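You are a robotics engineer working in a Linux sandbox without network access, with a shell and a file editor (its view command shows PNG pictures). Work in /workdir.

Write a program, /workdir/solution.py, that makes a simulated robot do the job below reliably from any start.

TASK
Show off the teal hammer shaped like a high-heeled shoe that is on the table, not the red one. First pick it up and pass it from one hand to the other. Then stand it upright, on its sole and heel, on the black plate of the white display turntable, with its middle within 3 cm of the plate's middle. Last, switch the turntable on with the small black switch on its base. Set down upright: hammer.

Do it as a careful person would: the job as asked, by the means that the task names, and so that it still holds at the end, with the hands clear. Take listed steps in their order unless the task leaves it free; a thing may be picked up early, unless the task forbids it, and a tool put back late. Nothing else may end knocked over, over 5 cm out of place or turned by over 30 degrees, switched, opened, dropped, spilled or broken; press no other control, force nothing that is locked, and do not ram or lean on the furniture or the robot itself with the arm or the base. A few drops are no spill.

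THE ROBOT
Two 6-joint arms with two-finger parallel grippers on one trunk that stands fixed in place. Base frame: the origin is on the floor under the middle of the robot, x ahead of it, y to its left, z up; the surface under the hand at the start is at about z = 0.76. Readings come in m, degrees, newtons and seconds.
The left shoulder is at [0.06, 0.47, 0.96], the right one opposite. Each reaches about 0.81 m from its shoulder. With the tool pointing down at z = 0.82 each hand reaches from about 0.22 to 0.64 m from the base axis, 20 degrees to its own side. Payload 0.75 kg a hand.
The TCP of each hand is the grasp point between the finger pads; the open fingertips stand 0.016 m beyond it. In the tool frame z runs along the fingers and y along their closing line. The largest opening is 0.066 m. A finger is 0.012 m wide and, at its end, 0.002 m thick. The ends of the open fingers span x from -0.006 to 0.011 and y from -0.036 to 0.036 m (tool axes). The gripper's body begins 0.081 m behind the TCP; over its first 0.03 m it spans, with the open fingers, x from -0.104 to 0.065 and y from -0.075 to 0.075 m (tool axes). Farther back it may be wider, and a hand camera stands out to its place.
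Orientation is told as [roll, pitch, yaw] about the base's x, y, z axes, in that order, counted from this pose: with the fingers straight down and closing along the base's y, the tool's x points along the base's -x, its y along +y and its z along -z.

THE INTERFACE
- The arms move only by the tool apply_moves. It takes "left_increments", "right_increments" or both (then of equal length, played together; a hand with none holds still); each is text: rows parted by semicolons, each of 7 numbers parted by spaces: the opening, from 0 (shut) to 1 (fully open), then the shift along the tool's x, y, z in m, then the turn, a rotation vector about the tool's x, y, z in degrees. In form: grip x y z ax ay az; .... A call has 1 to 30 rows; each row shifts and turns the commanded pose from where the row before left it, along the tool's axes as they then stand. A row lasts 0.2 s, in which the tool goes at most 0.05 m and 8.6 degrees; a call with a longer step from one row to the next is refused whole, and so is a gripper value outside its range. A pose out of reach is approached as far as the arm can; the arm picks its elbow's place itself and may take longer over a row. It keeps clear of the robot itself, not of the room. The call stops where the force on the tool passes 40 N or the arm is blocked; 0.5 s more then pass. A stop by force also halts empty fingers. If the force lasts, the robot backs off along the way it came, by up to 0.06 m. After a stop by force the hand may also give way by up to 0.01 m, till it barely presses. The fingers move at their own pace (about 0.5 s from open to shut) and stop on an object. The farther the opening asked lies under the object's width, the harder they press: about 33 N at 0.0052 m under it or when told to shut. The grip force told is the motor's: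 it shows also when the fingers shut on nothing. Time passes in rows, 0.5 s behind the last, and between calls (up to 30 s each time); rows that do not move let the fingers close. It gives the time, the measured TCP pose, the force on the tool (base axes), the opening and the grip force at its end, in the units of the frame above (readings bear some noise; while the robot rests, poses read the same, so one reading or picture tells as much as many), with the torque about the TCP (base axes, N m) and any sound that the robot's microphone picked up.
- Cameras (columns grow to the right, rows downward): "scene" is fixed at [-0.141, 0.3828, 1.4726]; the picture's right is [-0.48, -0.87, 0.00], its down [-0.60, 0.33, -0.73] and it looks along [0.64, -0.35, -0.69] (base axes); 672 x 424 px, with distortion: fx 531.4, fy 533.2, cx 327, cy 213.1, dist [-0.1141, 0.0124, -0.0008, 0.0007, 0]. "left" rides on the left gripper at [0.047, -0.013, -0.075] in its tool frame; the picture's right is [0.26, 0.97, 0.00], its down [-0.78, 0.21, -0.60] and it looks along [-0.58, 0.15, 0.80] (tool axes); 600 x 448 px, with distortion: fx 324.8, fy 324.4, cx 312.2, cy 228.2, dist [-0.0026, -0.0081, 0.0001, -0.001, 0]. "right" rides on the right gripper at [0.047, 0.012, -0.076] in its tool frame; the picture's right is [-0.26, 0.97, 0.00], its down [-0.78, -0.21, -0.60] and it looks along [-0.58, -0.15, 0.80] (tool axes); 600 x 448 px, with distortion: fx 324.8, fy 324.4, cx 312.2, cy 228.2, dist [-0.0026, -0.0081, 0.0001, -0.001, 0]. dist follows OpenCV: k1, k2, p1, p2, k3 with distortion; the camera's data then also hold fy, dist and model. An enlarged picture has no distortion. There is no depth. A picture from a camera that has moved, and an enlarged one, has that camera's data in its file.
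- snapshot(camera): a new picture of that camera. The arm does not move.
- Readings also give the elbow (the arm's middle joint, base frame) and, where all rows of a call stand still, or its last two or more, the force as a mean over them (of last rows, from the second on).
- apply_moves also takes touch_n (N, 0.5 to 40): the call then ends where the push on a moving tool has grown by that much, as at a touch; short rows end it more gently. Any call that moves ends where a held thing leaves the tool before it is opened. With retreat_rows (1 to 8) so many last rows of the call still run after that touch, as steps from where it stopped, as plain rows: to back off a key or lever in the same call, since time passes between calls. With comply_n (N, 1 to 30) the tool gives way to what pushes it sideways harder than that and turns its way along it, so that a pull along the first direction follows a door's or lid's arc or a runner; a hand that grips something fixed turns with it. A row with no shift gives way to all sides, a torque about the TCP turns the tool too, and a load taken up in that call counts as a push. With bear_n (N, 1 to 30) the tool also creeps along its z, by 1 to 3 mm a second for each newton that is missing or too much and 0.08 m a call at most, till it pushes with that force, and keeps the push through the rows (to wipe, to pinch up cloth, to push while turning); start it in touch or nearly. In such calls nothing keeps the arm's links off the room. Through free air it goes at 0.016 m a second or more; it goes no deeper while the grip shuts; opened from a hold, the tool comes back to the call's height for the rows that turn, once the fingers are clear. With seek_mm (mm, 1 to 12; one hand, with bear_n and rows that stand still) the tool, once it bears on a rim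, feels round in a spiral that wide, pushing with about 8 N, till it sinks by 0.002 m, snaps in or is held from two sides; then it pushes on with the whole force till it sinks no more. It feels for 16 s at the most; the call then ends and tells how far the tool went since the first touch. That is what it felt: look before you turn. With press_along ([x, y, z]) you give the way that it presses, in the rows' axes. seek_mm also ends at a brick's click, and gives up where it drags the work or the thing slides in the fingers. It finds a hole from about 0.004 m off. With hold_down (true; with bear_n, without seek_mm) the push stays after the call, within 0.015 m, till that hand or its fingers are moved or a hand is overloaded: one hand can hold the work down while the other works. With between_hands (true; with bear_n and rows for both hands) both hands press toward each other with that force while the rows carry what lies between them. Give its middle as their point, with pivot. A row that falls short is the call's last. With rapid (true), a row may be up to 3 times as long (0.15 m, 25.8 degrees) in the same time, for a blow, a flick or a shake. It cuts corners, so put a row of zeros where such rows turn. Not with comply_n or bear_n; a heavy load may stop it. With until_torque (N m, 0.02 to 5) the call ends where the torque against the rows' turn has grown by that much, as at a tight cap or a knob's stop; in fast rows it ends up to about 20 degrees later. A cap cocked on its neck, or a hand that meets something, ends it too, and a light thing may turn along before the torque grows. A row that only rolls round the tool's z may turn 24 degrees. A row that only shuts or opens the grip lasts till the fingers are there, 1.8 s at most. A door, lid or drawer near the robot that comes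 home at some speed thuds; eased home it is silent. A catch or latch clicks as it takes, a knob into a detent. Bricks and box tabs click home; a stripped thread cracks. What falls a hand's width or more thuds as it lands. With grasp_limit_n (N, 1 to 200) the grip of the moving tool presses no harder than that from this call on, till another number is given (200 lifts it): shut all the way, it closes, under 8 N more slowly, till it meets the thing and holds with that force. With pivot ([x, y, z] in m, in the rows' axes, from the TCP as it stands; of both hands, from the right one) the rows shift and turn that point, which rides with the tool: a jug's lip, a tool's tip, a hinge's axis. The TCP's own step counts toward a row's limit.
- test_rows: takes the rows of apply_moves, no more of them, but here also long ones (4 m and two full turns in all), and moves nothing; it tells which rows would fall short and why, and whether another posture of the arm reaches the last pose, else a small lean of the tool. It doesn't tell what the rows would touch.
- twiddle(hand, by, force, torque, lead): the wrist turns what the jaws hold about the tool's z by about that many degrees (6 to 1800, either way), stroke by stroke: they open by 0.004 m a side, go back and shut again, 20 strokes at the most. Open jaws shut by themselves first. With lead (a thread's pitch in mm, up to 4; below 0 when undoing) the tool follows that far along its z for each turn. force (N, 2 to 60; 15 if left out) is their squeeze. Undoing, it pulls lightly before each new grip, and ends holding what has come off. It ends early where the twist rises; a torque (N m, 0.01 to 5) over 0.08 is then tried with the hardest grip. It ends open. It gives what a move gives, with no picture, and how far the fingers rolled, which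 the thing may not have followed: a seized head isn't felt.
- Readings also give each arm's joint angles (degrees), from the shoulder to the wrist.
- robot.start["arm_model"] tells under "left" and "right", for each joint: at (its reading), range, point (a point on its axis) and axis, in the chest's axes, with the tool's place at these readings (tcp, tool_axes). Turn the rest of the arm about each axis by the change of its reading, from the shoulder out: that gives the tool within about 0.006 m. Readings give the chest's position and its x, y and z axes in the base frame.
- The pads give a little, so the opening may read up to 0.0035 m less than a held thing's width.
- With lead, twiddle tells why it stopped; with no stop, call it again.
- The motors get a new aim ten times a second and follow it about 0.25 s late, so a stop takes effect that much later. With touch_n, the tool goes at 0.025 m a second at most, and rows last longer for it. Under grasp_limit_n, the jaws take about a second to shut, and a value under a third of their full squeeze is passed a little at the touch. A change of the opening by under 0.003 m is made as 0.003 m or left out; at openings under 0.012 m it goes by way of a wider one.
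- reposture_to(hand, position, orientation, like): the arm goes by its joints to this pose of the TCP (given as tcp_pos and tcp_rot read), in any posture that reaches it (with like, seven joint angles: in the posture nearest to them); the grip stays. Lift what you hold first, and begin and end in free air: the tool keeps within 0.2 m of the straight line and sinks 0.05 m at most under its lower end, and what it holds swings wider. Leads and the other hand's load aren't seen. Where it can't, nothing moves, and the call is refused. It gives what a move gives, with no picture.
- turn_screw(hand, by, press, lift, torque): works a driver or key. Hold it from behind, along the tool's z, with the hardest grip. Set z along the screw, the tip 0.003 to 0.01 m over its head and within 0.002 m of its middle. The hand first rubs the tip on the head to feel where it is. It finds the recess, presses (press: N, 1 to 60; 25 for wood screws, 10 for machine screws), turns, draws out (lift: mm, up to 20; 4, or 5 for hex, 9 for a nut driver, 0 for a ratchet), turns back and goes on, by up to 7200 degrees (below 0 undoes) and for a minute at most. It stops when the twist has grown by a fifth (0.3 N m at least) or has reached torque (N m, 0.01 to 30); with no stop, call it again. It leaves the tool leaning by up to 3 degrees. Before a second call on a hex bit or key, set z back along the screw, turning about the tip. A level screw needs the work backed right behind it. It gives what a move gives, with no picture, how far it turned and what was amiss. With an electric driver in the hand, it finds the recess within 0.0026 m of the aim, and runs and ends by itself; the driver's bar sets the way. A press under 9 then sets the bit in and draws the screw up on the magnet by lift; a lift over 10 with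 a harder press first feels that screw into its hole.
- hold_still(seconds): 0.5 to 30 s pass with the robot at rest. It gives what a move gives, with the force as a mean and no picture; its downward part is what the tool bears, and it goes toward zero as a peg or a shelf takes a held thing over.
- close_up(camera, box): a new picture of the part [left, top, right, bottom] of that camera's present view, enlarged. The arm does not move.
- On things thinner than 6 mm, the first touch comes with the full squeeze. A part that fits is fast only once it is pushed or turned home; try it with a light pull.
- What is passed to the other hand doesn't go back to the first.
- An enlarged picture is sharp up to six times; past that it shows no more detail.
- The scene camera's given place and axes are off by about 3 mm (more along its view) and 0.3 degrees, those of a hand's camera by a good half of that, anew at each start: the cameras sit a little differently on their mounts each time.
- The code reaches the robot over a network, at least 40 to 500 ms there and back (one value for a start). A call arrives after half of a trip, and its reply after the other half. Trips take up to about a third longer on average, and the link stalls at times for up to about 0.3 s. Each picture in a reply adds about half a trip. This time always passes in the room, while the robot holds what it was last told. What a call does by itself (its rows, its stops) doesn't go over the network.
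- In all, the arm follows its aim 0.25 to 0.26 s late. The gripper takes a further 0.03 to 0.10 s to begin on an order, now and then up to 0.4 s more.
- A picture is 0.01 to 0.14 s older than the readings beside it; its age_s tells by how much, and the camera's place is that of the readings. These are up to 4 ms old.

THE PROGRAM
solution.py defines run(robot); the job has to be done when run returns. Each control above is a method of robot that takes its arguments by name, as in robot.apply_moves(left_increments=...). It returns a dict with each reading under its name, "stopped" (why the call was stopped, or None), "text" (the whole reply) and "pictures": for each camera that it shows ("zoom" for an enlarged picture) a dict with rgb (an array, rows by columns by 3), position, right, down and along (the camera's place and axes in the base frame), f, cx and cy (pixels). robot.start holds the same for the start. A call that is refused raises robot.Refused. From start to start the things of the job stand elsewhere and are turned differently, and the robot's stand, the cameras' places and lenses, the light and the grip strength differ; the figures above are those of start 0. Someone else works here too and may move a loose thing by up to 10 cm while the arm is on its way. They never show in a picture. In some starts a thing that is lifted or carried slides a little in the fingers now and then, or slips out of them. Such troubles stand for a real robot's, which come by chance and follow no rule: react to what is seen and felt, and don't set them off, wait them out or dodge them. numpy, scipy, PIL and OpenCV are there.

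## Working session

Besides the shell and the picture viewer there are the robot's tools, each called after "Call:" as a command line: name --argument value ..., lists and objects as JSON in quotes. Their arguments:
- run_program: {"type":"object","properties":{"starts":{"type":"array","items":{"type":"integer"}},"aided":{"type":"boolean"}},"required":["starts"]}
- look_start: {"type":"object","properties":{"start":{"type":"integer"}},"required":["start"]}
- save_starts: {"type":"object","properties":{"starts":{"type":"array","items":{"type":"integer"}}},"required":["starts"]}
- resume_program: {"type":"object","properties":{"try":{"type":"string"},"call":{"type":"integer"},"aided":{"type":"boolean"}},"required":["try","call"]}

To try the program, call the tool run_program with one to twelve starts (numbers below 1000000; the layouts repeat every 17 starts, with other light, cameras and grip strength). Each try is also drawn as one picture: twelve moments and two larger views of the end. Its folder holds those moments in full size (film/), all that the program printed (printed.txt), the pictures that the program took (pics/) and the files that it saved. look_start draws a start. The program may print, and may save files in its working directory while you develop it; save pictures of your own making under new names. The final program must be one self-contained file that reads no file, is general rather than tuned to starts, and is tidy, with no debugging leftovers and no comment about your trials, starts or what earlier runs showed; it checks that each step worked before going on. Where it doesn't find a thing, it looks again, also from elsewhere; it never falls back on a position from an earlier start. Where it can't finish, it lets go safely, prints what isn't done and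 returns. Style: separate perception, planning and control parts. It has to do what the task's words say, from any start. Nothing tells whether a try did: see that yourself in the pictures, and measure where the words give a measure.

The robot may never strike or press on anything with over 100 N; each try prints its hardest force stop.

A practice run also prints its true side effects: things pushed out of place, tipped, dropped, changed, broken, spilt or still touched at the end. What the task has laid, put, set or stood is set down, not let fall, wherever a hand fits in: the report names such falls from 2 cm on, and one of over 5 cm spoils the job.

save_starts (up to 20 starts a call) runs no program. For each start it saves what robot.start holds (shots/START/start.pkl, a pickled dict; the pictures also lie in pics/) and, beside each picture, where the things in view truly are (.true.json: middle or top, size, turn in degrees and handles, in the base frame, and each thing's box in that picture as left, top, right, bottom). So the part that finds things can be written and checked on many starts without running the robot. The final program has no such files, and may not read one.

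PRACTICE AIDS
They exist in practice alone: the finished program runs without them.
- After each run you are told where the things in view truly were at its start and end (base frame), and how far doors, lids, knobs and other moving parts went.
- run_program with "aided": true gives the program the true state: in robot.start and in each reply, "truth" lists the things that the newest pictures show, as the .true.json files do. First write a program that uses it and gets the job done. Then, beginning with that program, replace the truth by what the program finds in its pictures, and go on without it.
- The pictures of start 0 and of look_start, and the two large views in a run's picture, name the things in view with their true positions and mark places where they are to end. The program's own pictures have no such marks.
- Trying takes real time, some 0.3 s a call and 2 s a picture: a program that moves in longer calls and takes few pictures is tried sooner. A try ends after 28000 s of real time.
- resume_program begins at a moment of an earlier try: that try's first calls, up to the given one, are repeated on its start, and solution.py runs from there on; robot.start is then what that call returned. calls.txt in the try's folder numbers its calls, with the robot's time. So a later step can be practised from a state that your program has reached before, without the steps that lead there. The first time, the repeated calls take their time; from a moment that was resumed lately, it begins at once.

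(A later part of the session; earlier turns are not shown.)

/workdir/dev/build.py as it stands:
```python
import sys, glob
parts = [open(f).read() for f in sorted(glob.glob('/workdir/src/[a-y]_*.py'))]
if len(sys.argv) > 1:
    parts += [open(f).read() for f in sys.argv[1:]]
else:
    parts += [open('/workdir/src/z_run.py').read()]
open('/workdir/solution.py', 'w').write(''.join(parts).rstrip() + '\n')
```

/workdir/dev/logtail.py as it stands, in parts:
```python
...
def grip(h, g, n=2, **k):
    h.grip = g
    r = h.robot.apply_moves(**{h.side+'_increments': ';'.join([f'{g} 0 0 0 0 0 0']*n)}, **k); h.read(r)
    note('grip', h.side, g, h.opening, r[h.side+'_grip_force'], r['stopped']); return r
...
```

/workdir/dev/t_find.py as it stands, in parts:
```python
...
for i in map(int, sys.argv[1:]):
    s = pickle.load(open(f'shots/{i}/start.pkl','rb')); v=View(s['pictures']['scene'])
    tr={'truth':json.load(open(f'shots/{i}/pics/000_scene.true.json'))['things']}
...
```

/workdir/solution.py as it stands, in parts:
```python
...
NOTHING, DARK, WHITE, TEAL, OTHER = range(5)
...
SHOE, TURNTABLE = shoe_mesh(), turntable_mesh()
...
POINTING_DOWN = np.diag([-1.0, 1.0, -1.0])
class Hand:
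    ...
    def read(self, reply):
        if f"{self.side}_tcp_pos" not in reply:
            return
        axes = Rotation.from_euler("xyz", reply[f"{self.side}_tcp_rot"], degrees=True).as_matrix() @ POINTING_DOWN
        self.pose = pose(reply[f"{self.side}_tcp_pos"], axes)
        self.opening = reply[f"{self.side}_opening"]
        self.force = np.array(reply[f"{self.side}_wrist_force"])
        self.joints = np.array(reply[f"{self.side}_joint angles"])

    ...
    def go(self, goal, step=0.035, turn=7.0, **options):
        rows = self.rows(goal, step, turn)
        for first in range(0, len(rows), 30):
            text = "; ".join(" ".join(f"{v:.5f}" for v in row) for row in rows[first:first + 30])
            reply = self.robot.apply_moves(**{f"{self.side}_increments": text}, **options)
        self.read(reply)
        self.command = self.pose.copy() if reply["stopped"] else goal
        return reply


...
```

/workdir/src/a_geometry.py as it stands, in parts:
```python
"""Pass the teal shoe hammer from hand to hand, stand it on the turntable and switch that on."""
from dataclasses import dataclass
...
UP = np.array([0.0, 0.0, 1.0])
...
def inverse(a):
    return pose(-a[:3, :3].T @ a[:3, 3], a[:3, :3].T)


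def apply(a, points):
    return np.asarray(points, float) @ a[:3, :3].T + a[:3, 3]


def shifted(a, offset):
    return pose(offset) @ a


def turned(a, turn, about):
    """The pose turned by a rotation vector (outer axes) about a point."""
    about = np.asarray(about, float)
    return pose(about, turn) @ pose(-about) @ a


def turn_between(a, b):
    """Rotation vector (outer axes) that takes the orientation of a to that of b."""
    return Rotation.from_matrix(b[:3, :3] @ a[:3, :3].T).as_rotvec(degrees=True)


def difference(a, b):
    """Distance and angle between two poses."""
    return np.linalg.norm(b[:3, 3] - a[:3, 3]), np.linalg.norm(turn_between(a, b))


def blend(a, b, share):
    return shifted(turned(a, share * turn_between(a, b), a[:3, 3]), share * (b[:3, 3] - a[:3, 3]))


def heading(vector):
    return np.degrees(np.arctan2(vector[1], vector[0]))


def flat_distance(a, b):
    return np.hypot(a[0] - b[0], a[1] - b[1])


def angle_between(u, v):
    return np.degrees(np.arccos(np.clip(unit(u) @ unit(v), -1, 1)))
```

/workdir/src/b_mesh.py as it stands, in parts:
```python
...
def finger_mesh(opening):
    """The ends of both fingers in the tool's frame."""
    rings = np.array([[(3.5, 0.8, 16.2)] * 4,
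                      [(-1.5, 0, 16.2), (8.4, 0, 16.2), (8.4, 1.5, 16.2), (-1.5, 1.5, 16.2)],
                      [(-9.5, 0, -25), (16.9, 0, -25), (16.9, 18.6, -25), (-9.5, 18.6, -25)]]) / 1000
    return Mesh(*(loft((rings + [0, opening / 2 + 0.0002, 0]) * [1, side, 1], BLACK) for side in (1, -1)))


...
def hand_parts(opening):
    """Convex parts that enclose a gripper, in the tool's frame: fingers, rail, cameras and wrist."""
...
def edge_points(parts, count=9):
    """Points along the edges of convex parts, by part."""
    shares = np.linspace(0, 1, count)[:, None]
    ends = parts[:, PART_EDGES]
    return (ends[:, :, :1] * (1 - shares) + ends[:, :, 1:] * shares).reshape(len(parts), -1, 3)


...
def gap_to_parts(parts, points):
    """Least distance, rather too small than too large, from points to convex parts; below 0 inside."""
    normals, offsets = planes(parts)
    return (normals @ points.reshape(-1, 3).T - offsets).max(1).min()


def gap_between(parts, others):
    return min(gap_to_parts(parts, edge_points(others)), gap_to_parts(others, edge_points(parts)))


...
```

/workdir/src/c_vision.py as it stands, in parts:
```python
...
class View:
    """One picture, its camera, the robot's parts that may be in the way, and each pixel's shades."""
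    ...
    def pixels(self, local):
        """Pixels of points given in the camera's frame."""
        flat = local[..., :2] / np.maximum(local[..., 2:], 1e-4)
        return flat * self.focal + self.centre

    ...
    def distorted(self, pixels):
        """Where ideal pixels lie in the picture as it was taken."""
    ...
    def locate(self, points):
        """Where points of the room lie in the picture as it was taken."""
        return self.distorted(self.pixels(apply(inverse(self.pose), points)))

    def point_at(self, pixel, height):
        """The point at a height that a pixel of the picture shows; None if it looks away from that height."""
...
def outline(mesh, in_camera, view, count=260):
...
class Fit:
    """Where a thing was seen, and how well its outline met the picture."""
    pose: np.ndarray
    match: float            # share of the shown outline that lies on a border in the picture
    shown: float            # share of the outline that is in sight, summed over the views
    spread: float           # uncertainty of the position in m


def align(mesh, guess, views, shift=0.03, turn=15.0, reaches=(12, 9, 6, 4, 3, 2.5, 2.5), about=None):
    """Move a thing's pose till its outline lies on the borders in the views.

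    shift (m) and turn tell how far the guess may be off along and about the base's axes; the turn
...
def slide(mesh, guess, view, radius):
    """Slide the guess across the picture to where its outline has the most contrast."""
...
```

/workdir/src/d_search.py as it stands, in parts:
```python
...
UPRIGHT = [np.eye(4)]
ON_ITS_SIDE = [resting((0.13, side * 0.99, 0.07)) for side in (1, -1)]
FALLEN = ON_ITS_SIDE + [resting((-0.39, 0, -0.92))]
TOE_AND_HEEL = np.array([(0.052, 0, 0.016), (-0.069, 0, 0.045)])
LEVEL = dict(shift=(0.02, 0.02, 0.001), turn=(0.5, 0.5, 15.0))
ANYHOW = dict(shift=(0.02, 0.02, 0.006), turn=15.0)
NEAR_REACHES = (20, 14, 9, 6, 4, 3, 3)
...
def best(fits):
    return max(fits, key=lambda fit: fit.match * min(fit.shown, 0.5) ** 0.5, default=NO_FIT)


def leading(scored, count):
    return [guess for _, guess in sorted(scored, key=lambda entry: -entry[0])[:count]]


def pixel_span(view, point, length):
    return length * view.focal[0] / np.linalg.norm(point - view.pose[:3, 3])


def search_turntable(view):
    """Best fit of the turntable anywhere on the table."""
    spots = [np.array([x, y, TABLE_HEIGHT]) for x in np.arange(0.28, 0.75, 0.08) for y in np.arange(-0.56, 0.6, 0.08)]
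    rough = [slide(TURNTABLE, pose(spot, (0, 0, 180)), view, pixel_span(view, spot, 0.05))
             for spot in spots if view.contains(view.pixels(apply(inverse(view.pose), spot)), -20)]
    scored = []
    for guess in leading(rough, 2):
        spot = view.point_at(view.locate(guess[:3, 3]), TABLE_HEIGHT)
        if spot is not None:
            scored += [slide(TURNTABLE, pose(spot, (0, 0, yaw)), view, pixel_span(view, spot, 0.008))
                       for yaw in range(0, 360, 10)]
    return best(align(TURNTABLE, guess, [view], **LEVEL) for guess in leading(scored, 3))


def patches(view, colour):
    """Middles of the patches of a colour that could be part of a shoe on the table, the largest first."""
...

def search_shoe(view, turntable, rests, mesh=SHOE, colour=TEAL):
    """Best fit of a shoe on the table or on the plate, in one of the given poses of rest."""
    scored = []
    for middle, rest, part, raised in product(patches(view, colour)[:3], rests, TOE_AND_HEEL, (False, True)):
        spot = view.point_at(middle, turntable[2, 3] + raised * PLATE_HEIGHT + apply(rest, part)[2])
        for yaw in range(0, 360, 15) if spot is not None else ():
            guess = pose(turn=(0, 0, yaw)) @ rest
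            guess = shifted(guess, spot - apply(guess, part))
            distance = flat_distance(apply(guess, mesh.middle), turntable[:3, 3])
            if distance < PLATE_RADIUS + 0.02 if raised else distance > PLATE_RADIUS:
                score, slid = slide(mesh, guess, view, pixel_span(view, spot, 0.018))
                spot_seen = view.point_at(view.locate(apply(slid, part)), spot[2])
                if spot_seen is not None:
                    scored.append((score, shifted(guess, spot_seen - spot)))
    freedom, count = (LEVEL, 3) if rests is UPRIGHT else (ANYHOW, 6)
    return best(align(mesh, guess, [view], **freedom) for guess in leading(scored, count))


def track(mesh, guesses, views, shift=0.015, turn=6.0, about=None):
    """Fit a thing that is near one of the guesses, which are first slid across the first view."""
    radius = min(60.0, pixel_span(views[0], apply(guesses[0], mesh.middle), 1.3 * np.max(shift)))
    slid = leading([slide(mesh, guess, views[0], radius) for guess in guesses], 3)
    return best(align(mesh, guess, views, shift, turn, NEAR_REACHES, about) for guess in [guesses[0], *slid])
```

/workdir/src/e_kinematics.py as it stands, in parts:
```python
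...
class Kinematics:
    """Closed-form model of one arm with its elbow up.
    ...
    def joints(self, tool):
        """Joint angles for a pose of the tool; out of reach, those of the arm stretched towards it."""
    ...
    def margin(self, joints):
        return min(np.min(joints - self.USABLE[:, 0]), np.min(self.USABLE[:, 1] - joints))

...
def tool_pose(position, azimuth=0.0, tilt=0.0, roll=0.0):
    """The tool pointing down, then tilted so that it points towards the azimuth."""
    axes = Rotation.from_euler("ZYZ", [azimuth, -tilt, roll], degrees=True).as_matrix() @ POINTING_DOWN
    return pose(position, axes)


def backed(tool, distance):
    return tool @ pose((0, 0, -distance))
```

```bash
cd /workdir && python3 - <<'E'
s=open('src/d_search.py').read()
a=s.index("def search_shoe"); b=s.index("def track(")
s=s[:a]+'''def guess_shoe(view, turntable, rests, mesh, colour):
    """Scored poses of rest, on the table or on the plate, that put toe or heel on a patch of its colour."""
    scored = []
    for middle, rest, part, raised in product(patches(view, colour)[:3], rests, TOE_AND_HEEL, (False, True)):
        spot = view.point_at(middle, turntable[2, 3] + raised * PLATE_HEIGHT + apply(rest, part)[2])
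        for yaw in range(0, 360, 15) if spot is not None else ():
            guess = pose(turn=(0, 0, yaw)) @ rest
            guess = shifted(guess, spot - apply(guess, part))
            distance = flat_distance(apply(guess, mesh.middle), turntable[:3, 3])
            if distance < PLATE_RADIUS + 0.02 if raised else distance > PLATE_RADIUS:
                score, slid = slide(mesh, guess, view, pixel_span(view, spot, 0.018))
                spot_seen = view.point_at(view.locate(apply(slid, part)), spot[2])
                if spot_seen is not None:
                    scored.append((score, shifted(guess, spot_seen - spot)))
    return scored


def search_shoe(view, turntable):
    """Best fit of the teal shoe: standing, else lying flat, else propped up on something."""
    fits, scored = [], []
    for rests, freedom, count in ((UPRIGHT, LEVEL, 3), (FALLEN, LEVEL, 5), ([], ANYHOW, 10)):
        scored += guess_shoe(view, turntable, rests, SHOE, TEAL)
        fits += [align(SHOE, guess, [view], **freedom) for guess in leading(scored, count)]
        if best(fits).match > 0.85:
            break
    return best(fits)


def search_red_shoe(view, turntable):
    guesses = leading(guess_shoe(view, turntable, UPRIGHT, RED_SHOE, RED), 8)
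    return best(align(RED_SHOE, guess, [view], **LEVEL) for guess in guesses)


'''+s[b:]+'''class Eyes:
    """Takes pictures and tells where the things are in them."""

    def __init__(self, robot, arms):
        self.robot, self.arms = robot, arms
        self.overview = View(robot.start["pictures"]["scene"])
        self.lens_offsets = {arm.side: self.lens_offset(arm) for arm in arms}

    def lens_offset(self, arm):
        """How far a hand's camera sits from its given place, told by where it sees its own fingers."""
        view = View(self.robot.start["pictures"][arm.side])
        fit = align(finger_mesh(arm.opening), arm.reading, [view], 0.004, 0.1, NEAR_REACHES)
        offset = -(inverse(arm.reading) @ fit.pose)[:3, 3]
        return offset if fit.match > 0.4 and np.linalg.norm(offset) < 0.009 else np.zeros(3)

    def view(self, picture, carrier=None):
        screens = np.concatenate([arm.parts()[:2] if arm is carrier else arm.parts() for arm in self.arms])
        if carrier is None:
            return View(picture, screens=screens)
        return View(picture, carrier.pose @ pose(self.lens_offsets[carrier.side]) @ inverse(carrier.reading), screens)

    def from_hand(self, arm):
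        return self.view(self.robot.snapshot(camera=arm.side)["pictures"][arm.side], arm)

    def scene(self):
        return self.view(self.robot.snapshot(camera="scene")["pictures"]["scene"])

    def close_up(self, point, radius=0.12):
        size = self.overview.size
        half = size / size[1] * min(pixel_span(self.overview, point, radius), size[1] / 2 - 1)
        middle = np.clip(self.overview.locate(point), half, size - half)
        box = [int(value) for value in (*(middle - half), *(middle + half))]
        return self.view(self.robot.close_up(camera="scene", box=box)["pictures"]["zoom"])

    def find(self, mesh, search, near=None):
        """Look where a thing last was, then over the whole table, then through the hands' cameras."""
        if near is not None:
            fit = search(self.close_up(apply(near, mesh.middle)))
            if fit.match > 0.8 and fit.shown > 0.7:
                return fit.pose
        fit = search(self.scene())
        if fit.match > 0.45:
            fit = best([fit, search(self.close_up(apply(fit.pose, mesh.middle)))])
        for arm in self.arms:
            if not fit.sound:
                fit = search(self.from_hand(arm))
        return fit.pose if fit.sound else None

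    def plate_turns(self, turntable):
        """Whether anything on the plate changes between two pictures while the robot rests."""
        spots = np.mgrid[-0.07:0.07:0.0015, -0.07:0.07:0.0015].reshape(2, -1).T
        spots = apply(turntable, np.insert(spots[np.hypot(*spots.T) < 0.07], 2, PLATE_HEIGHT, 1))
        brightness = []
        for wait in (0.5, 1.0):
            self.robot.hold_still(seconds=wait)
            view = self.close_up(turntable[:3, 3] + PLATE_HEIGHT * UP)
            column, row = np.clip(view.locate(spots), 0, view.size - 1).astype(int).T
            brightness.append(cv2.GaussianBlur(view.rgb.max(-1).astype(np.float32), (0, 0), 1.5)[row, column])
        change = brightness[1] - brightness[0]
        return np.sum(np.abs(change - np.median(change)) > 25) >= 4


'''
open('src/d_search.py','w').write(s)
s=open('src/c_vision.py').read()
s=s.replace('''    spread: float           # uncertainty of the position in m
''','''    spread: float           # uncertainty of the position in m

    @property
    def sound(self):
        return self.match > 0.62 and self.shown > 0.2
''')
open('src/c_vision.py','w').write(s)
E
cat > src/f_planner.py <<'E'
@dataclass
class Grasp:
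    """A hold on the shoe: the tool in the shoe's frame, and the opening to come and go with."""
    tool: np.ndarray
    opening: float
    cost: float = 0.0


def grasp_at(point, opening, cost, tilt=0.0, lean=0.0, roll=0.0, depth=0.008):
    """The fingers' middle line through a point, tilted towards the toe and leaning sideways."""
    tool = pose(point, (lean, 0, 0)) @ tool_pose((0, 0, 0), 0, tilt, roll) @ pose((-FINGER_MIDDLE, 0, depth))
    return Grasp(tool, opening, cost)


FINGER_MIDDLE, FINGER_TIP = 0.0035, 0.0162
BY_THE_ARCH = [grasp_at((-0.030, 0, 0.047), opening, abs(tilt + 30) / 40 + (WIDE - opening) * 15 + roll / 360, tilt, roll=roll)
               for tilt in (-30, -22, -10, 0) for opening in (WIDE, 0.046) for roll in (0, 180)]
BY_THE_SEAT = [grasp_at((-0.068, 0, 0.066), WIDE, abs(tilt - 36) / 60, tilt, depth=0.007) for tilt in (36, 30, 42, 48)]
BY_THE_HEEL = [grasp_at((-0.069, 0, 0.026), 0.04, 0.2, lean=side * lean, roll=roll, depth=0.0)
               for lean in (35, 45, 55, 65, 90, 125, 140) for side in (1, -1) for roll in (90, -90)]
GRASPS = BY_THE_ARCH + BY_THE_SEAT + BY_THE_HEEL

STAND_OFF = 0.08        # from where a hand closes in along its fingers
CLEARANCE = 0.04        # at which the shoe is carried over the plate
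TOWARDS_TOE = 0.013     # the shoe's middle from the plate's, so that the heel stands well inside the rim


@dataclass
class Plan:
    """Where to bring the held shoe: to a pose of rest, or to where the other hand takes it."""
    ease: float
    shoe: np.ndarray
    taker: Grasp = None


def easiest(plans):
    return max((plan for plan in plans if plan is not None and plan.ease > 0), key=lambda plan: plan.ease, default=None)


def straight(a, b, step=0.02, turn=5.0):
    distance, angle = difference(a, b)
    count = int(max(1, np.ceil(distance / step), np.ceil(angle / turn)))
    return [blend(a, b, k / count) for k in range(1, count + 1)]


class Planner:
    """Chooses grasps, places and routes that the arms reach with room to spare.

    Ease is 1 where there is room enough in the joints and around the hand, and 0 where there is none.
    """

    def __init__(self, kinematics):
        self.kinematics = kinematics
        self.turntable = self.red_shoe = self.first_place = None

    def posts(self, shoe=None):
        """The things on the table as upright cylinders: rows of x, y, radius and top."""
        rows = [(*self.turntable[:2, 3], 0.078, self.turntable[2, 3] + PLATE_HEIGHT),
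                (*apply(self.turntable, (0.092, 0, 0))[:2], 0.037, self.turntable[2, 3] + 0.028)]
        for thing, radius in ((self.red_shoe, 0.04), (shoe, 0.04)):
            if thing is not None:
                top = apply(thing, SHOE.vertices)[:, 2].max()
                rows += [(*apply(thing, (x, 0, 0.03))[:2], radius, top) for x in (-0.06, -0.02, 0.02, 0.06)]
        return np.array(rows)

    def gap_to_room(self, points, posts):
        x, y, z = points.reshape(-1, 3).T
        to_posts = np.maximum(np.hypot(x - posts[:, :1], y - posts[:, 1:2]) - posts[:, 2:3], z - posts[:, 3:])
        to_own_stand = np.maximum(x - 0.175, z - 0.84)
        return min(to_posts.min(), z.min() - self.turntable[2, 3], to_own_stand.min())

    def gap(self, parts, posts):
        """Room around an arm; more is asked for the parts that lie far from the fingertips."""
        points = edge_points(parts)
        return min(self.gap_to_room(points[:2], posts) - 0.002, self.gap_to_room(points[2:], posts) - 0.008,
                   gap_to_parts(parts[6:7], points[2:5]))

    def reach(self, side, tools):
        kinematics = self.kinematics[side]
        return min(1.0, *(kinematics.margin(kinematics.joints(tool)) / 20 for tool in tools))

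    def ease(self, side, shoe, grasp):
        """Of taking the shoe from a pose or leaving it there."""
        tool = shoe @ grasp.tool
        reach = self.reach(side, (tool, backed(tool, STAND_OFF), shifted(tool, CLEARANCE * UP)))
        if reach <= 0:
            return reach
        return min(reach, self.gap(self.kinematics[side].parts(tool, grasp.opening), self.posts()) / 0.012)

    def places(self, side, rests):
        """Where a hand may set the shoe down: the right one on the plate, the left one on the table."""
        yaws = [pose(turn=(0, 0, yaw)) for yaw in range(0, 360, 10)]
        if side == "right":
            top = pose(self.turntable[:3, 3] + PLATE_HEIGHT * UP)
            return [top @ yaw @ pose((TOWARDS_TOE, 0, 0)) @ rest for yaw in yaws for rest in rests]
        x, y = self.first_place
        spots = [(x, y), ((x + self.posts()[1, 0]) / 2, max(y, self.turntable[1, 3] + 0.22))]
        places = [pose((*spot, self.turntable[2, 3])) @ yaw @ rest for spot in spots for yaw in yaws for rest in rests]
        return [place for place in places if self.gap_to_room(apply(place, SHOE.vertices) + 0.02 * UP, self.posts()) > 0.018]

    def plan_pass(self, giver):
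        """Where the left hand offers the shoe, over the plate if it can, and how the right one takes it."""
        plans = []
        for taker in BY_THE_SEAT:
            between = gap_between(apply(giver.tool, hand_parts(0.024)), apply(taker.tool, hand_parts(0.045)))
            if between < 0.003:
                continue
            for stand in self.places("right", UPRIGHT):
                setting = self.ease("right", stand, taker)
                for nearer, pitch in product((0, 0.04, 0.08), (0, -15, 15, -30, 30)) if setting > 0 else ():
                    offer = shifted(stand, (-nearer, 0, 0)) @ pose(turn=(0, pitch, 0))
                    offer = shifted(offer, (stand[2, 3] + CLEARANCE - apply(offer, SHOE.vertices)[:, 2].min()) * UP)
                    ease = min(setting, between / 0.009, *(self.reach(side, (offer @ tool, backed(offer @ tool, STAND_OFF)))
                                                           for side, tool in (("left", giver.tool), ("right", taker.tool))))
                    plans.append(Plan(ease * np.exp(-taker.cost - nearer * 10 - abs(pitch) / 30), offer, taker))
        for plan in sorted(plans, key=lambda plan: -plan.ease)[:20]:
            left = self.kinematics["left"].parts(plan.shoe @ giver.tool, WIDE)
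            right = self.kinematics["right"].parts(plan.shoe @ plan.taker.tool, WIDE)
            if min(plan.ease, gap_between(left, right), self.gap(left, self.posts()), self.gap(right, self.posts())) > 0:
                return plan
        return None

    def plan_carry(self, side, grasp, detours):
        """What to do with the held shoe so as to finish after this many changes of grip."""
        if detours == 0:
            if side == "left":
                return self.plan_pass(grasp)
            return easiest(Plan(self.ease(side, place, grasp), place) for place in self.places(side, UPRIGHT))
        for rests in (UPRIGHT, ON_ITS_SIDE):
            plans = [Plan(self.ease(side, place, grasp), place) for place in self.places(side, rests)]
            for plan in sorted(plans, key=lambda plan: -plan.ease):
                if plan.ease > 0 and self.plan_pick(side, plan.shoe, detours - 1) is not None:
                    return plan
        return None

    def plan_pick(self, side, shoe, detours):
        """The easiest grasp of the shoe that leads on."""
        scored = [(self.ease(side, shoe, grasp) * np.exp(-grasp.cost), grasp) for grasp in GRASPS]
        for ease, grasp in sorted(scored, key=lambda entry: -entry[0]):
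            if ease > 0 and self.plan_carry(side, grasp, detours) is not None:
                return grasp
        return None

    def plan_press(self, shoe, on):
        """The side and the tool's pose with its shut fingertips on the raised half of the rocker."""
        spot = apply(self.turntable, (0.095, 0.009 if on else -0.009, 0.0275))
        inwards = heading(-self.turntable[:3, 0])
        options = []
        for side, tilt, swing in product(self.kinematics, (25, 15, 35), (0, -25, 25)):
            tool = tool_pose(spot, inwards + swing, tilt) @ pose((-FINGER_MIDDLE, 0, -FINGER_TIP))
            gap = self.gap(self.kinematics[side].parts(shifted(tool, 0.02 * UP), 0.0), self.posts(shoe))
            ease = min(self.reach(side, (tool, backed(tool, STAND_OFF))), gap / 0.012)
            options.append((ease * np.exp(-abs(tilt - 25) / 30 - abs(swing) / 50), side, tool))
        ease, side, tool = max(options, key=lambda option: option[0])
        return (side, tool) if ease > 0 else None

    def plan_route(self, side, start, goal, opening, held, shoe, other_arm):
        """Poses from start to goal, by the joints, rising first and sinking last where that gives more room."""
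        kinematics, posts = self.kinematics[side], self.posts(shoe)

        def room(tool):
            parts = kinematics.parts(tool, opening)
            gaps = [self.gap(parts, posts), gap_between(parts, other_arm) - 0.01]
            if held is not None:
                load = apply(tool @ held, SHOE.vertices)
                gaps += [self.gap_to_room(load, posts), gap_to_parts(other_arm, load)]
            return min(gaps)

        wanted = min(0.025, room(start), room(goal)) - 0.002
        routes = []
        for rise, sink in sorted(product((0, 0.05, 0.11), repeat=2), key=sum):
            first, last = shifted(start, rise * UP), shifted(goal, sink * UP)
            a, b = kinematics.joints(first), kinematics.joints(last)
            if (rise and kinematics.margin(a) < -6) or (sink and kinematics.margin(b) < -6):
                continue
            count = int(np.max(np.abs(b - a) / [3, 3, 4, 6, 6, 6])) + 1
            route = [*straight(start, first), *(kinematics.tool(a + (b - a) * k / count) for k in range(1, count + 1)),
                     *straight(last, goal)]
            routes.append((min(map(room, route)), route))
            if routes[-1][0] >= wanted:
                return route
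        least, route = max(routes, key=lambda entry: entry[0])
        return route if least > 0.004 else None


E
cat > src/g_control.py <<'E'
# ======================================================================================
# Control
# ======================================================================================

class Trouble(Exception):
    """A step didn't go as planned."""


class Arm:
    """One arm with its gripper. Poses are true ones: the readings, corrected by what the cameras saw."""

    def __init__(self, robot, side):
        self.robot, self.side = robot, side
        self.kinematics = Kinematics(robot.start, side)
        self.bias = np.eye(4)
        self.grip = WIDE
        self.held = None
        self.read(robot.start)
        self.home = self.reading

    def read(self, reply):
        axes = Rotation.from_euler("xyz", reply[f"{self.side}_tcp_rot"], degrees=True).as_matrix() @ POINTING_DOWN
        self.reading = pose(reply[f"{self.side}_tcp_pos"], axes)
        self.opening = reply[f"{self.side}_opening"]

    @property
    def pose(self):
        return self.reading @ self.bias

    def parts(self):
        return self.kinematics.parts(self.pose, self.opening)

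    def correct(self, believed, true):
        """Shift the belief about the hand so that a thing seen at one pose comes to lie at the other."""
        self.bias = inverse(self.reading) @ true @ inverse(believed) @ self.pose

    def follow(self, route, **options):
        """Go through poses, one a row, or more rows where the step is long."""
        stops = [self.reading]
        for goal in route:
            stops += straight(stops[-1], goal @ inverse(self.bias), *((0.04, 7.5) if self.held is None else (0.025, 5)))
        steps = [inverse(a) @ b for a, b in zip(stops, stops[1:])]
        rows = [" ".join(f"{value:.5f}" for value in (self.grip / WIDE, *step[:3, 3], *turn_between(np.eye(4), step)))
                for step in steps]
        for first in range(0, len(rows), 30):
            try:
                reply = self.robot.apply_moves(**{f"{self.side}_increments": "; ".join(rows[first:first + 30])}, **options)
            except self.robot.Refused as refusal:
                raise Trouble(f"a move of the {self.side} arm was refused: {refusal}") from refusal
            self.read(reply)
            if self.held is not None and self.opening < 0.003:
                self.held = None
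                raise Trouble(f"the shoe slipped out of the {self.side} hand")
            if reply["stopped"]:
                raise Trouble(f"the {self.side} arm was stopped: {reply['stopped']}")

    def settle(self, goal, tolerance=0.002):
        """Go straight to a pose, and make up for what the joints' friction holds back."""
        for attempt in range(8):
            distance, angle = difference(self.pose, goal)
            if distance < tolerance and angle < 2.0:
                return
            self.follow(straight(self.pose, goal, 0.02 if attempt == 0 else 0.01))
        if difference(self.pose, goal)[0] > 0.005 + tolerance:
            raise Trouble(f"the {self.side} hand doesn't get to its aim")

    def set_grip(self, opening):
        if opening > 0:
            self.held = None
        if opening != self.grip:
            self.grip = opening
            self.follow([self.pose] * 2)

    def lower_till_it_bears(self, expected):
        """Sink by small steps till the hand no longer follows."""
        start, sent = self.pose[2, 3], 0.0
        for step in (expected + 0.004, 0.004, 0.004, 0.004, 0.004, 0.004, 0.004):
            before = self.pose[2, 3]
            self.follow(straight(self.pose, shifted(self.pose, -step * UP), 0.003))
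            sent += step
            if step - (before - self.pose[2, 3]) > 0.0025 and sent - (start - self.pose[2, 3]) > 0.004:
                return
        raise Trouble("the shoe meets no ground")


class Job:
    """The steps of the job, each chosen from what the hands hold and what the cameras see."""

    def __init__(self, robot):
        self.left, self.right = self.arms = Arm(robot, "left"), Arm(robot, "right")
        self.robot, self.eyes = robot, Eyes(robot, self.arms)
        self.planner = Planner({arm.side: arm.kinematics for arm in self.arms})
        self.shoe = None
        self.passed = self.set_down = self.fell = self.done = False

    # ---- looking ----

    def find(self, name, mesh, search, near):
        """Find a thing; where it isn't seen, move the arms and look again."""
        for lookout in (None, (0.22, 0.15), (0.24, -0.1), (0.28, -0.3), (0.33, -0.2), (0.16, 0.0)):
            for arm, side in zip(self.arms, (1, -1)) if lookout else ():
                if arm.held is None:
                    place = arm.kinematics.shoulder + (lookout[0], side * lookout[1], 0.08)
                    self.travel(arm, tool_pose(place, 0, -10))
            found = self.eyes.find(mesh, search, near)
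            if found is not None:
                return found
        raise Trouble(f"the {name} is nowhere to be seen")

    def find_turntable(self):
        self.planner.turntable = self.find("turntable", TURNTABLE, search_turntable, self.planner.turntable)

    def find_shoe(self):
        self.shoe = self.find("teal shoe", SHOE, lambda view: search_shoe(view, self.planner.turntable), self.shoe)
        if self.planner.first_place is None:
            self.planner.first_place = self.shoe[:2, 3]

    def find_red_shoe(self):
        self.sight(self.right, TURNTABLE, self.planner.turntable)
        views = self.eyes.view(self.robot.start["pictures"]["scene"]), self.eyes.from_hand(self.right)
        fit = best(search_red_shoe(view, self.planner.turntable) for view in views)
        self.planner.red_shoe = fit.pose if fit.match > 0.55 else None

    def sight(self, arm, mesh, known, view=None):
        """Correct the belief about a hand by its view of a thing; tell whether the thing was where it is known."""
        fit = track(mesh, [known], [view or self.eyes.from_hand(arm)], 0.012, 5.0, about=arm.pose[:3, 3])
        distance, angle = difference(arm.reading, known @ inverse(fit.pose) @ arm.pose)
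        if not fit.sound or distance > 0.028 or angle > 12:
            return False
        arm.correct(fit.pose, known)
        return True

    def check_hold(self, arm, view=None):
        """See how the shoe lies in the fingers, where it may have slid or swung."""
        shoe, tool = arm.pose @ arm.held, arm.pose
        swung = [turned(shoe, angle * tool[:3, 1], tool[:3, 3]) for angle in sorted(range(-70, 71, 10), key=abs)]
        fit = track(SHOE, swung, [view or self.eyes.from_hand(arm)], 0.008, 6.0, about=tool[:3, 3])
        if fit.sound:
            arm.held = inverse(tool) @ fit.pose
        return fit.sound

    # ---- moving ----

    def other(self, arm):
        return self.left if arm is self.right else self.right

    def travel(self, arm, goal):
        other = self.other(arm)
        shoe = None if arm.held is not None else self.shoe if other.held is None else other.pose @ other.held
        route = self.planner.plan_route(arm.side, arm.pose, goal, arm.opening, arm.held, shoe, other.parts())
        if route is None:
            raise Trouble(f"there is no free way for the {arm.side} arm")
        arm.follow(route)

    def park(self, arm):
        place = arm.kinematics.shoulder * (1, 0.6, 1) + (0.22, 0, 0.08)
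        if difference(arm.pose, tool_pose(place))[0] > 0.03:
            self.travel(arm, tool_pose(place))

    def back_off(self, arm, distance=STAND_OFF):
        arm.follow(straight(arm.pose, backed(arm.pose, distance)))

    def close_on(self, arm, grasp):
        """Close in on the shoe by the hand's camera, shut the fingers and check that they hold it."""
        goal = self.shoe @ grasp.tool
        try:
            for distance, tolerance in ((STAND_OFF, 0.012), (0.05, 0.004), (0.025, 0.003), (0.0, 0.002)):
                arm.settle(backed(goal, distance), tolerance)
                if not self.sight(arm, SHOE, self.shoe):
                    raise Trouble("the shoe is no longer where it was")
            arm.settle(goal, 0.0025)
            arm.set_grip(0.0)
            if not 0.008 < arm.opening < 0.04:
                raise Trouble(f"the {arm.side} hand missed the shoe")
        except Trouble:
            arm.set_grip(grasp.opening)
            self.back_off(arm, max(0.0, STAND_OFF - difference(arm.pose, goal)[0]))
            raise
        arm.held = inverse(arm.pose) @ self.shoe

    def pick(self, arm, grasp):
        self.set_down = False
        arm.set_grip(grasp.opening)
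        self.travel(arm, backed(self.shoe @ grasp.tool, STAND_OFF))
        self.close_on(arm, grasp)
        self.check_hold(arm)
        rise = self.planner.turntable[2, 3] + PLATE_HEIGHT + CLEARANCE - apply(self.shoe, SHOE.vertices)[:, 2].min()
        arm.follow(straight(arm.pose, shifted(arm.pose, (rise + 0.01) * UP), 0.015))

    def bring(self, arm, shoe):
        """Carry the shoe to a pose in the air; tell whether it still lies in the fingers as it did."""
        held = arm.held
        self.travel(arm, shoe @ inverse(held))
        view = self.eyes.from_hand(arm)
        self.check_hold(arm, view)
        self.sight(arm, TURNTABLE, self.planner.turntable, view)
        distance, angle = difference(held, arm.held)
        return distance < 0.01 and angle < 6

    def pass_over(self, plan):
        left, right = self.arms
        if not self.bring(left, plan.shoe):
            return
        left.settle(plan.shoe @ inverse(left.held), 0.006)
        self.shoe = left.pose @ left.held
        right.set_grip(plan.taker.opening)
        self.travel(right, backed(self.shoe @ plan.taker.tool, STAND_OFF))
        self.close_on(right, plan.taker)
        left.set_grip(WIDE)
        self.back_off(left)
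        right.follow([right.pose])
        self.passed = True

    def put(self, arm, place, opening):
        if not self.bring(arm, shifted(place, CLEARANCE * UP)):
            return
        arm.settle(shifted(place, 0.02 * UP) @ inverse(arm.held), 0.003)
        view = self.eyes.from_hand(arm)
        self.check_hold(arm, view)
        self.sight(arm, TURNTABLE, self.planner.turntable, view)
        arm.settle(shifted(place, 0.006 * UP) @ inverse(arm.held), 0.003)
        arm.lower_till_it_bears(0.006)
        self.shoe = place
        arm.set_grip(opening)
        self.set_down = True
        self.back_off(arm)

    def flip_switch(self, on):
        """Press the rocker with shut fingers, a little deeper each time, till the plate does as it should."""
        for depth in (0.008, 0.012, 0.016):
            press = self.planner.plan_press(self.shoe, on)
            if press is None:
                raise Trouble("the switch is out of reach")
            side, tool = press
            arm = self.left if side == "left" else self.right
            self.park(self.other(arm))
            arm.set_grip(0.0)
            above = shifted(tool, 0.005 * UP)
            self.travel(arm, backed(above, STAND_OFF))
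            for distance, tolerance in ((0.06, 0.008), (0.025, 0.003), (0.005, 0.0015)):
                arm.settle(backed(above, distance), tolerance)
                if not self.sight(arm, TURNTABLE, self.planner.turntable):
                    raise Trouble("the turntable is no longer where it was")
            arm.settle(above, 0.0015)
            bottom = shifted(arm.pose, (tool[2, 3] - depth - arm.pose[2, 3]) * UP)
            clear = shifted(arm.pose, 0.015 * UP)
            arm.follow([*straight(arm.pose, bottom, 0.005), bottom, bottom, clear, backed(clear, STAND_OFF)])
            self.park(arm)
            if self.eyes.plate_turns(self.planner.turntable) == on:
                return
        raise Trouble("the switch doesn't give")

    # ---- deciding ----

    def on_display(self):
        top = self.planner.turntable[:3, 3] + PLATE_HEIGHT * UP
        return (angle_between(self.shoe[:3, 2], UP) < 8 and abs(self.shoe[2, 3] - top[2]) < 0.01
                and flat_distance(self.shoe[:3, 3], top) < 0.025)

    def carry_on(self, arm):
        """Bring the held shoe one step nearer to the plate."""
        self.check_hold(arm)
        self.park(self.other(arm))
        opening = WIDE if abs(arm.held[1, 1]) > 0.7 else BY_THE_HEEL[0].opening
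        for detours in range(3):
            plan = self.planner.plan_carry(arm.side, Grasp(inverse(arm.held), opening), detours)
            if plan is not None:
                return self.pass_over(plan) if plan.taker else self.put(arm, plan.shoe, opening)
        raise Trouble(f"the {arm.side} hand can't bring the shoe anywhere")

    def fetch(self):
        """Pick the shoe up, with the right hand where it has been passed already."""
        for arm, detours in product((self.right, self.left) if self.passed else (self.left,), range(3)):
            grasp = self.planner.plan_pick(arm.side, self.shoe, detours)
            if grasp is not None:
                self.park(self.other(arm))
                self.passed = arm is self.right
                return self.pick(arm, grasp)
        raise Trouble("no hand can take the shoe as it lies")

    def advance(self):
        for arm in (self.right, self.left):
            if arm.held is not None:
                return self.carry_on(arm)
        if self.shoe is not None:
            for arm in self.arms:
                self.park(arm)
        self.find_turntable()
        if self.shoe is None:
            self.find_red_shoe()
        self.find_shoe()
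        if not (self.passed and self.set_down and self.on_display()):
            return self.fetch()
        self.flip_switch(on=True)
        self.find_shoe()
        self.done = self.on_display()


E
cat > src/z_run.py <<'E'
def run(robot):
    job = Job(robot)
    for _ in range(25):
        try:
            job.advance()
        except Trouble as trouble:
            print(f"Trying again: {trouble}.")
        if job.done:
            return
E
cat > dev/t_plan.py <<'E'
import sys; sys.path.insert(0,'/workdir/dev')
from lib import *
import json, time
for i in map(int, sys.argv[1:]):
    s = pickle.load(open(f'shots/{i}/start.pkl','rb'))
    tr={'truth':json.load(open(f'shots/{i}/pics/000_scene.true.json'))['things']}
    tt=thing(tr,'turntable top'); sh=thing(tr,'shoe hammer')
    K={k:Kinematics(s,k) for k in ('left','right')}; P=Planner(K); P.turntable=pose((*tt['top'][:2],.76),(0,0,180)); S=pose((*sh['centre'][:2],.76)); P.first_place=S[:2,3]
    t0=time.time(); g=P.plan_pick('left',S,0); t1=time.time()
    if g is None: print(i,'none',S[:2,3],tt['top']); continue
    p=P.plan_pass(g)
    print(i,S[:2,3],tt['top'][:2],'g',[k for k,x in enumerate(GRASPS) if x is g],'%.2f'%P.ease('left',S,g),'pass %.2f'%p.ease,p.shoe[:3,3].round(3),round(heading(p.shoe[:3,0])),round(angle_between(p.shoe[:3,2],UP)),[k for k,x in enumerate(BY_THE_SEAT) if x is p.taker],'t %.1f'%(t1-t0), P.plan_press(p.shoe,True)[0])
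E
python3 dev/t_plan.py $(seq 0 16)
```

```text
0 [0.384 0.336] [0.47, 0.1] g [0] 1.00 pass 0.96 [0.476 0.111 0.841] 60 0 [0] t 0.2 left
1 [0.474 0.321] [0.47, 0.05] g [0] 0.95 pass 1.00 [0.472 0.063 0.841] 80 0 [0] t 0.3 left
2 [0.399 0.331] [0.47, 0.15] g [0] 1.00 pass 0.56 [0.476 0.161 0.841] 60 0 [2] t 0.1 left
3 [0.48  0.321] [0.47, 0.1] g [0] 0.88 pass 0.96 [0.476 0.111 0.841] 60 0 [0] t 0.2 left
4 [0.509 0.363] [0.47, 0.05] g [4] 1.00 pass 0.91 [0.47  0.063 0.841] 90 0 [0] t 0.3 left
5 [0.391 0.238] [0.47, 0.1] g [0] 1.00 pass 0.96 [0.476 0.111 0.841] 60 0 [0] t 0.2 left
6 [0.394 0.372] [0.47, 0.05] g [0] 1.00 pass 1.00 [0.472 0.063 0.841] 80 0 [0] t 0.3 left
7 [0.503 0.266] [0.52, 0.05] g [4] 0.84 pass 0.47 [0.482 0.063 0.841] 80 0 [2] t 0.2 left
8 [0.369 0.334] [0.47, 0.05] g [0] 1.00 pass 1.00 [0.472 0.063 0.841] 80 0 [0] t 0.3 left
9 [0.394 0.186] [0.47, 0.05] g [0] 1.00 pass 1.00 [0.472 0.063 0.841] 80 0 [0] t 0.3 left
10 [0.424 0.227] [0.47, 0.05] g [0] 1.00 pass 1.00 [0.472 0.063 0.841] 80 0 [0] t 0.3 left
11 [0.462 0.32 ] [0.47, 0.05] g [0] 1.00 pass 1.00 [0.472 0.063 0.841] 80 0 [0] t 0.3 left
12 [0.526 0.269] [0.47, 0.05] g [8] 1.00 pass 0.43 [0.432 0.063 0.841] 80 0 [3] t 0.1 left
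13 [0.481 0.278] [0.47, 0.05] g [4] 1.00 pass 0.91 [0.47  0.063 0.841] 90 0 [0] t 0.3 left
14 [0.482 0.227] [0.47, 0.1] g [6] 0.87 pass 0.96 [0.476 0.111 0.841] 60 0 [0] t 0.2 left
15 [0.437 0.18 ] [0.47, 0.05] g [4] 1.00 pass 0.92 [0.47  0.063 0.841] 90 0 [0] t 0.3 left
16 [0.347 0.387] [0.47, 0.05] g [0] 1.00 pass 1.00 [0.472 0.063 0.841] 80 0 [0] t 0.3 left
```

```bash
cd /workdir && cat > dev/tail.py <<'E'
import pickle as _pickle, time as _time, traceback as _tb
np.set_printoptions(precision=4, suppress=True, linewidth=200)
_L = {}
class Logged:
    def __init__(self, robot):
        self._r = robot; self.start = robot.start; self.Refused = robot.Refused; self.n = 0; self.time = 0; self.last = None
        self._keep('start', {}, robot.start)
    def _keep(self, name, args, reply):
        self.time = reply.get('time', self.time); self.last = reply
        with open('log.pkl', 'ab') as f: _pickle.dump(('', name, args, reply), f)
    def __getattr__(self, name):
        def call(**k):
            r = getattr(self._r, name)(**k); self.n += 1; self._keep(name, k, r); return r
        return call
def note(*a):
    with open('notes.txt', 'a') as f: print('%3d %5.1f' % (_L['r'].n, _L['r'].time), *a, file=f)
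def mm(v): return (np.asarray(v) * 1000).round(1)
def ps(T): return '%s %s' % (T[:3, 3].round(4), Rotation.from_matrix(T[:3, :3]).as_euler('xyz', degrees=True).round(1))
def truth():
    c = [t for t in _L['r'].last.get('truth', []) if t['name'] == 'shoe hammer' and t['centre'][1] > -0.1]
    return ' '.join('TRUE %s yaw %s tilt %s' % (t['centre'], t['yaw'], t['tilt']) for t in c)
def draw(view, mesh, T, img=None, col=(255, 255, 0)):
    img = view.rgb.copy() if img is None else img; C = inverse(view.pose) @ T; o = outline(mesh, C, view, 200)
    if o is not None:
        for p in view.distorted(view.pixels(apply(C, o.points))): cv2.circle(img, (int(round(p[0])), int(round(p[1]))), 1, col, -1)
    return img
_track = track
def track(mesh, guesses, views, *a, **k):
    f = _track(mesh, guesses, views, *a, **k); g = guesses[0]
    name = 'shoe' if mesh is SHOE else 'tt'
    note('   track', name, 'm %.2f sh %.2f sp %.1f' % (f.match, f.shown, f.spread * 1000), 'd', mm(apply(f.pose, mesh.middle) - apply(g, mesh.middle)), turn_between(g, f.pose).round(1),
         *(['| belief', apply(g, mesh.middle).round(4), round(heading(g[:3, 0]), 1), round(angle_between(g[:3, 2], UP), 1), truth()] if mesh is SHOE else []))
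    cv2.imwrite('tr_%03d_%s.jpg' % (_L['r'].n, name), draw(views[0], mesh, f.pose)[..., ::-1])
    return f
def _wrap(cls, name, before=None, after=None):
    old = getattr(cls, name)
    def new(self, *a, **k):
        if before: before(self, *a, **k)
        r = old(self, *a, **k)
        if after: after(self, r, *a, **k)
        return r
    setattr(cls, name, new)
def _follow(self, r, route, **k):
    last = _L['r'].last
    note('      move', self.side, len(route), 'miss', mm(self.pose[:3, 3] - route[-1][:3, 3]), turn_between(route[-1], self.pose).round(1), 'op', self.opening, 'F', last[self.side + '_wrist_force'], [x for x in last if 'reach' in x or 'sound' in x and note('SOUND', last[x])] or '')
_wrap(Arm, 'follow', after=_follow)
_wrap(Arm, 'correct', after=lambda s, r, *a: note('   bias', s.side, mm(s.bias[:3, 3]), turn_between(np.eye(4), s.bias).round(1)))
_wrap(Arm, 'set_grip', after=lambda s, r, o: note('  grip', s.side, o, s.opening))
_wrap(Arm, 'lower_till_it_bears', before=lambda s, *a: note('  lower', s.side), after=lambda s, r, *a: note('  bears at', ps(s.pose @ s.held)))
_wrap(Job, 'check_hold', after=lambda s, r, arm, *a: note('   held', arm.side, r, ps(inverse(arm.held) @ pose(turn=POINTING_DOWN))))
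_wrap(Job, 'pick', before=lambda s, arm, g: note('PICK', arm.side, ps(g.tool @ pose(turn=POINTING_DOWN)), g.opening))
_wrap(Job, 'pass_over', before=lambda s, p: note('PASS', round(p.ease, 2), ps(p.shoe), ps(p.taker.tool @ pose(turn=POINTING_DOWN))))
_wrap(Job, 'put', before=lambda s, arm, p, *a: note('PUT', arm.side, ps(p)))
_wrap(Job, 'flip_switch', before=lambda s, on: note('SWITCH', on))
_wrap(Job, 'travel', before=lambda s, arm, g: note('  travel', arm.side, g[:3, 3].round(3)))
_wrap(Job, 'find_red_shoe', after=lambda s, r: note('red', None if s.planner.red_shoe is None else ps(s.planner.red_shoe)))
_wrap(Eyes, 'find', after=lambda s, r, mesh, *a: note('FOUND', 'shoe' if mesh is SHOE else 'tt', None if r is None else (ps(r), apply(r, mesh.middle).round(4).tolist()), truth() if mesh is SHOE else ''))
_wrap(Eyes, 'plate_turns', after=lambda s, r, *a: note('TURNS', r))
_wrap(Eyes, 'lens_offset', after=lambda s, r, arm: note('lens', arm.side, mm(r)))
_wrap(Trouble, '__init__', after=lambda s, r, *a: note('TROUBLE', *a))
_run = run
def run(robot):
    _L['r'] = Logged(robot)
    try: _run(_L['r'])
    except Exception: note(_tb.format_exc()); raise
    note('END')
E
python3 dev/build.py src/z_run.py dev/tail.py
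```

```text
(no output)
```

Call:
run_program --starts '[0]' --aided true

```text
start 0: the program ran to its end; ended at 140 s after 86 calls; force stops 0; side effects: none; picture: runs/010_start0/film.png
truly, at the start (base frame, m): shoe hammer middle [0.384, 0.336, 0.798], turned 0.0 degrees; turntable top top [0.47, 0.1, 0.801], turned 180.0 degrees; turntable switch middle [0.375, 0.101, 0.784], turned to -10.0 degrees (shut -10.0, open 10.0); turntable plate middle [0.47, 0.1, 0.797], turned to 0.0 degrees (shut 0.0, open 360.0); display turntable middle [0.45, 0.1, 0.776], turned 180.0 degrees; shoe hammer middle [0.435, -0.24, 0.798], turned 0.0 degrees; stock box lid middle [0.4, -0.426, 0.815], turned -89.0 degrees
truly, at the end (base frame, m): shoe hammer middle [0.487, 0.091, 0.839], turned -34.0 degrees; turntable top top [0.47, 0.1, 0.801], turned 100.0 degrees; turntable switch middle [0.375, 0.1, 0.784], turned to 10.0 degrees (shut -10.0, open 10.0); shoe hammer middle [0.435, -0.24, 0.798], turned 0.0 degrees; stock box lid middle [0.4, -0.426, 0.815], turned -89.0 degrees; stock box middle [0.4, -0.426, 0.79], turned -89.0 degrees; turntable plate middle [0.47, 0.1, 0.797], turned to 280.0 degrees (shut 0.0, open 360.0); display turntable middle [0.45, 0.101, 0.776], turned 180.0 degrees
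truly, parts that move: turntable switch turns from -10 (shut) to 10 (open) degrees: -10 at the start, -10 to 10 on the way, 10 at the end; turntable plate turns from 0 (shut) to 360 (open) degrees: 0 at the start, 0 to 280 on the way, 280 at the end
Trying again: the shoe is no longer where it was.
```

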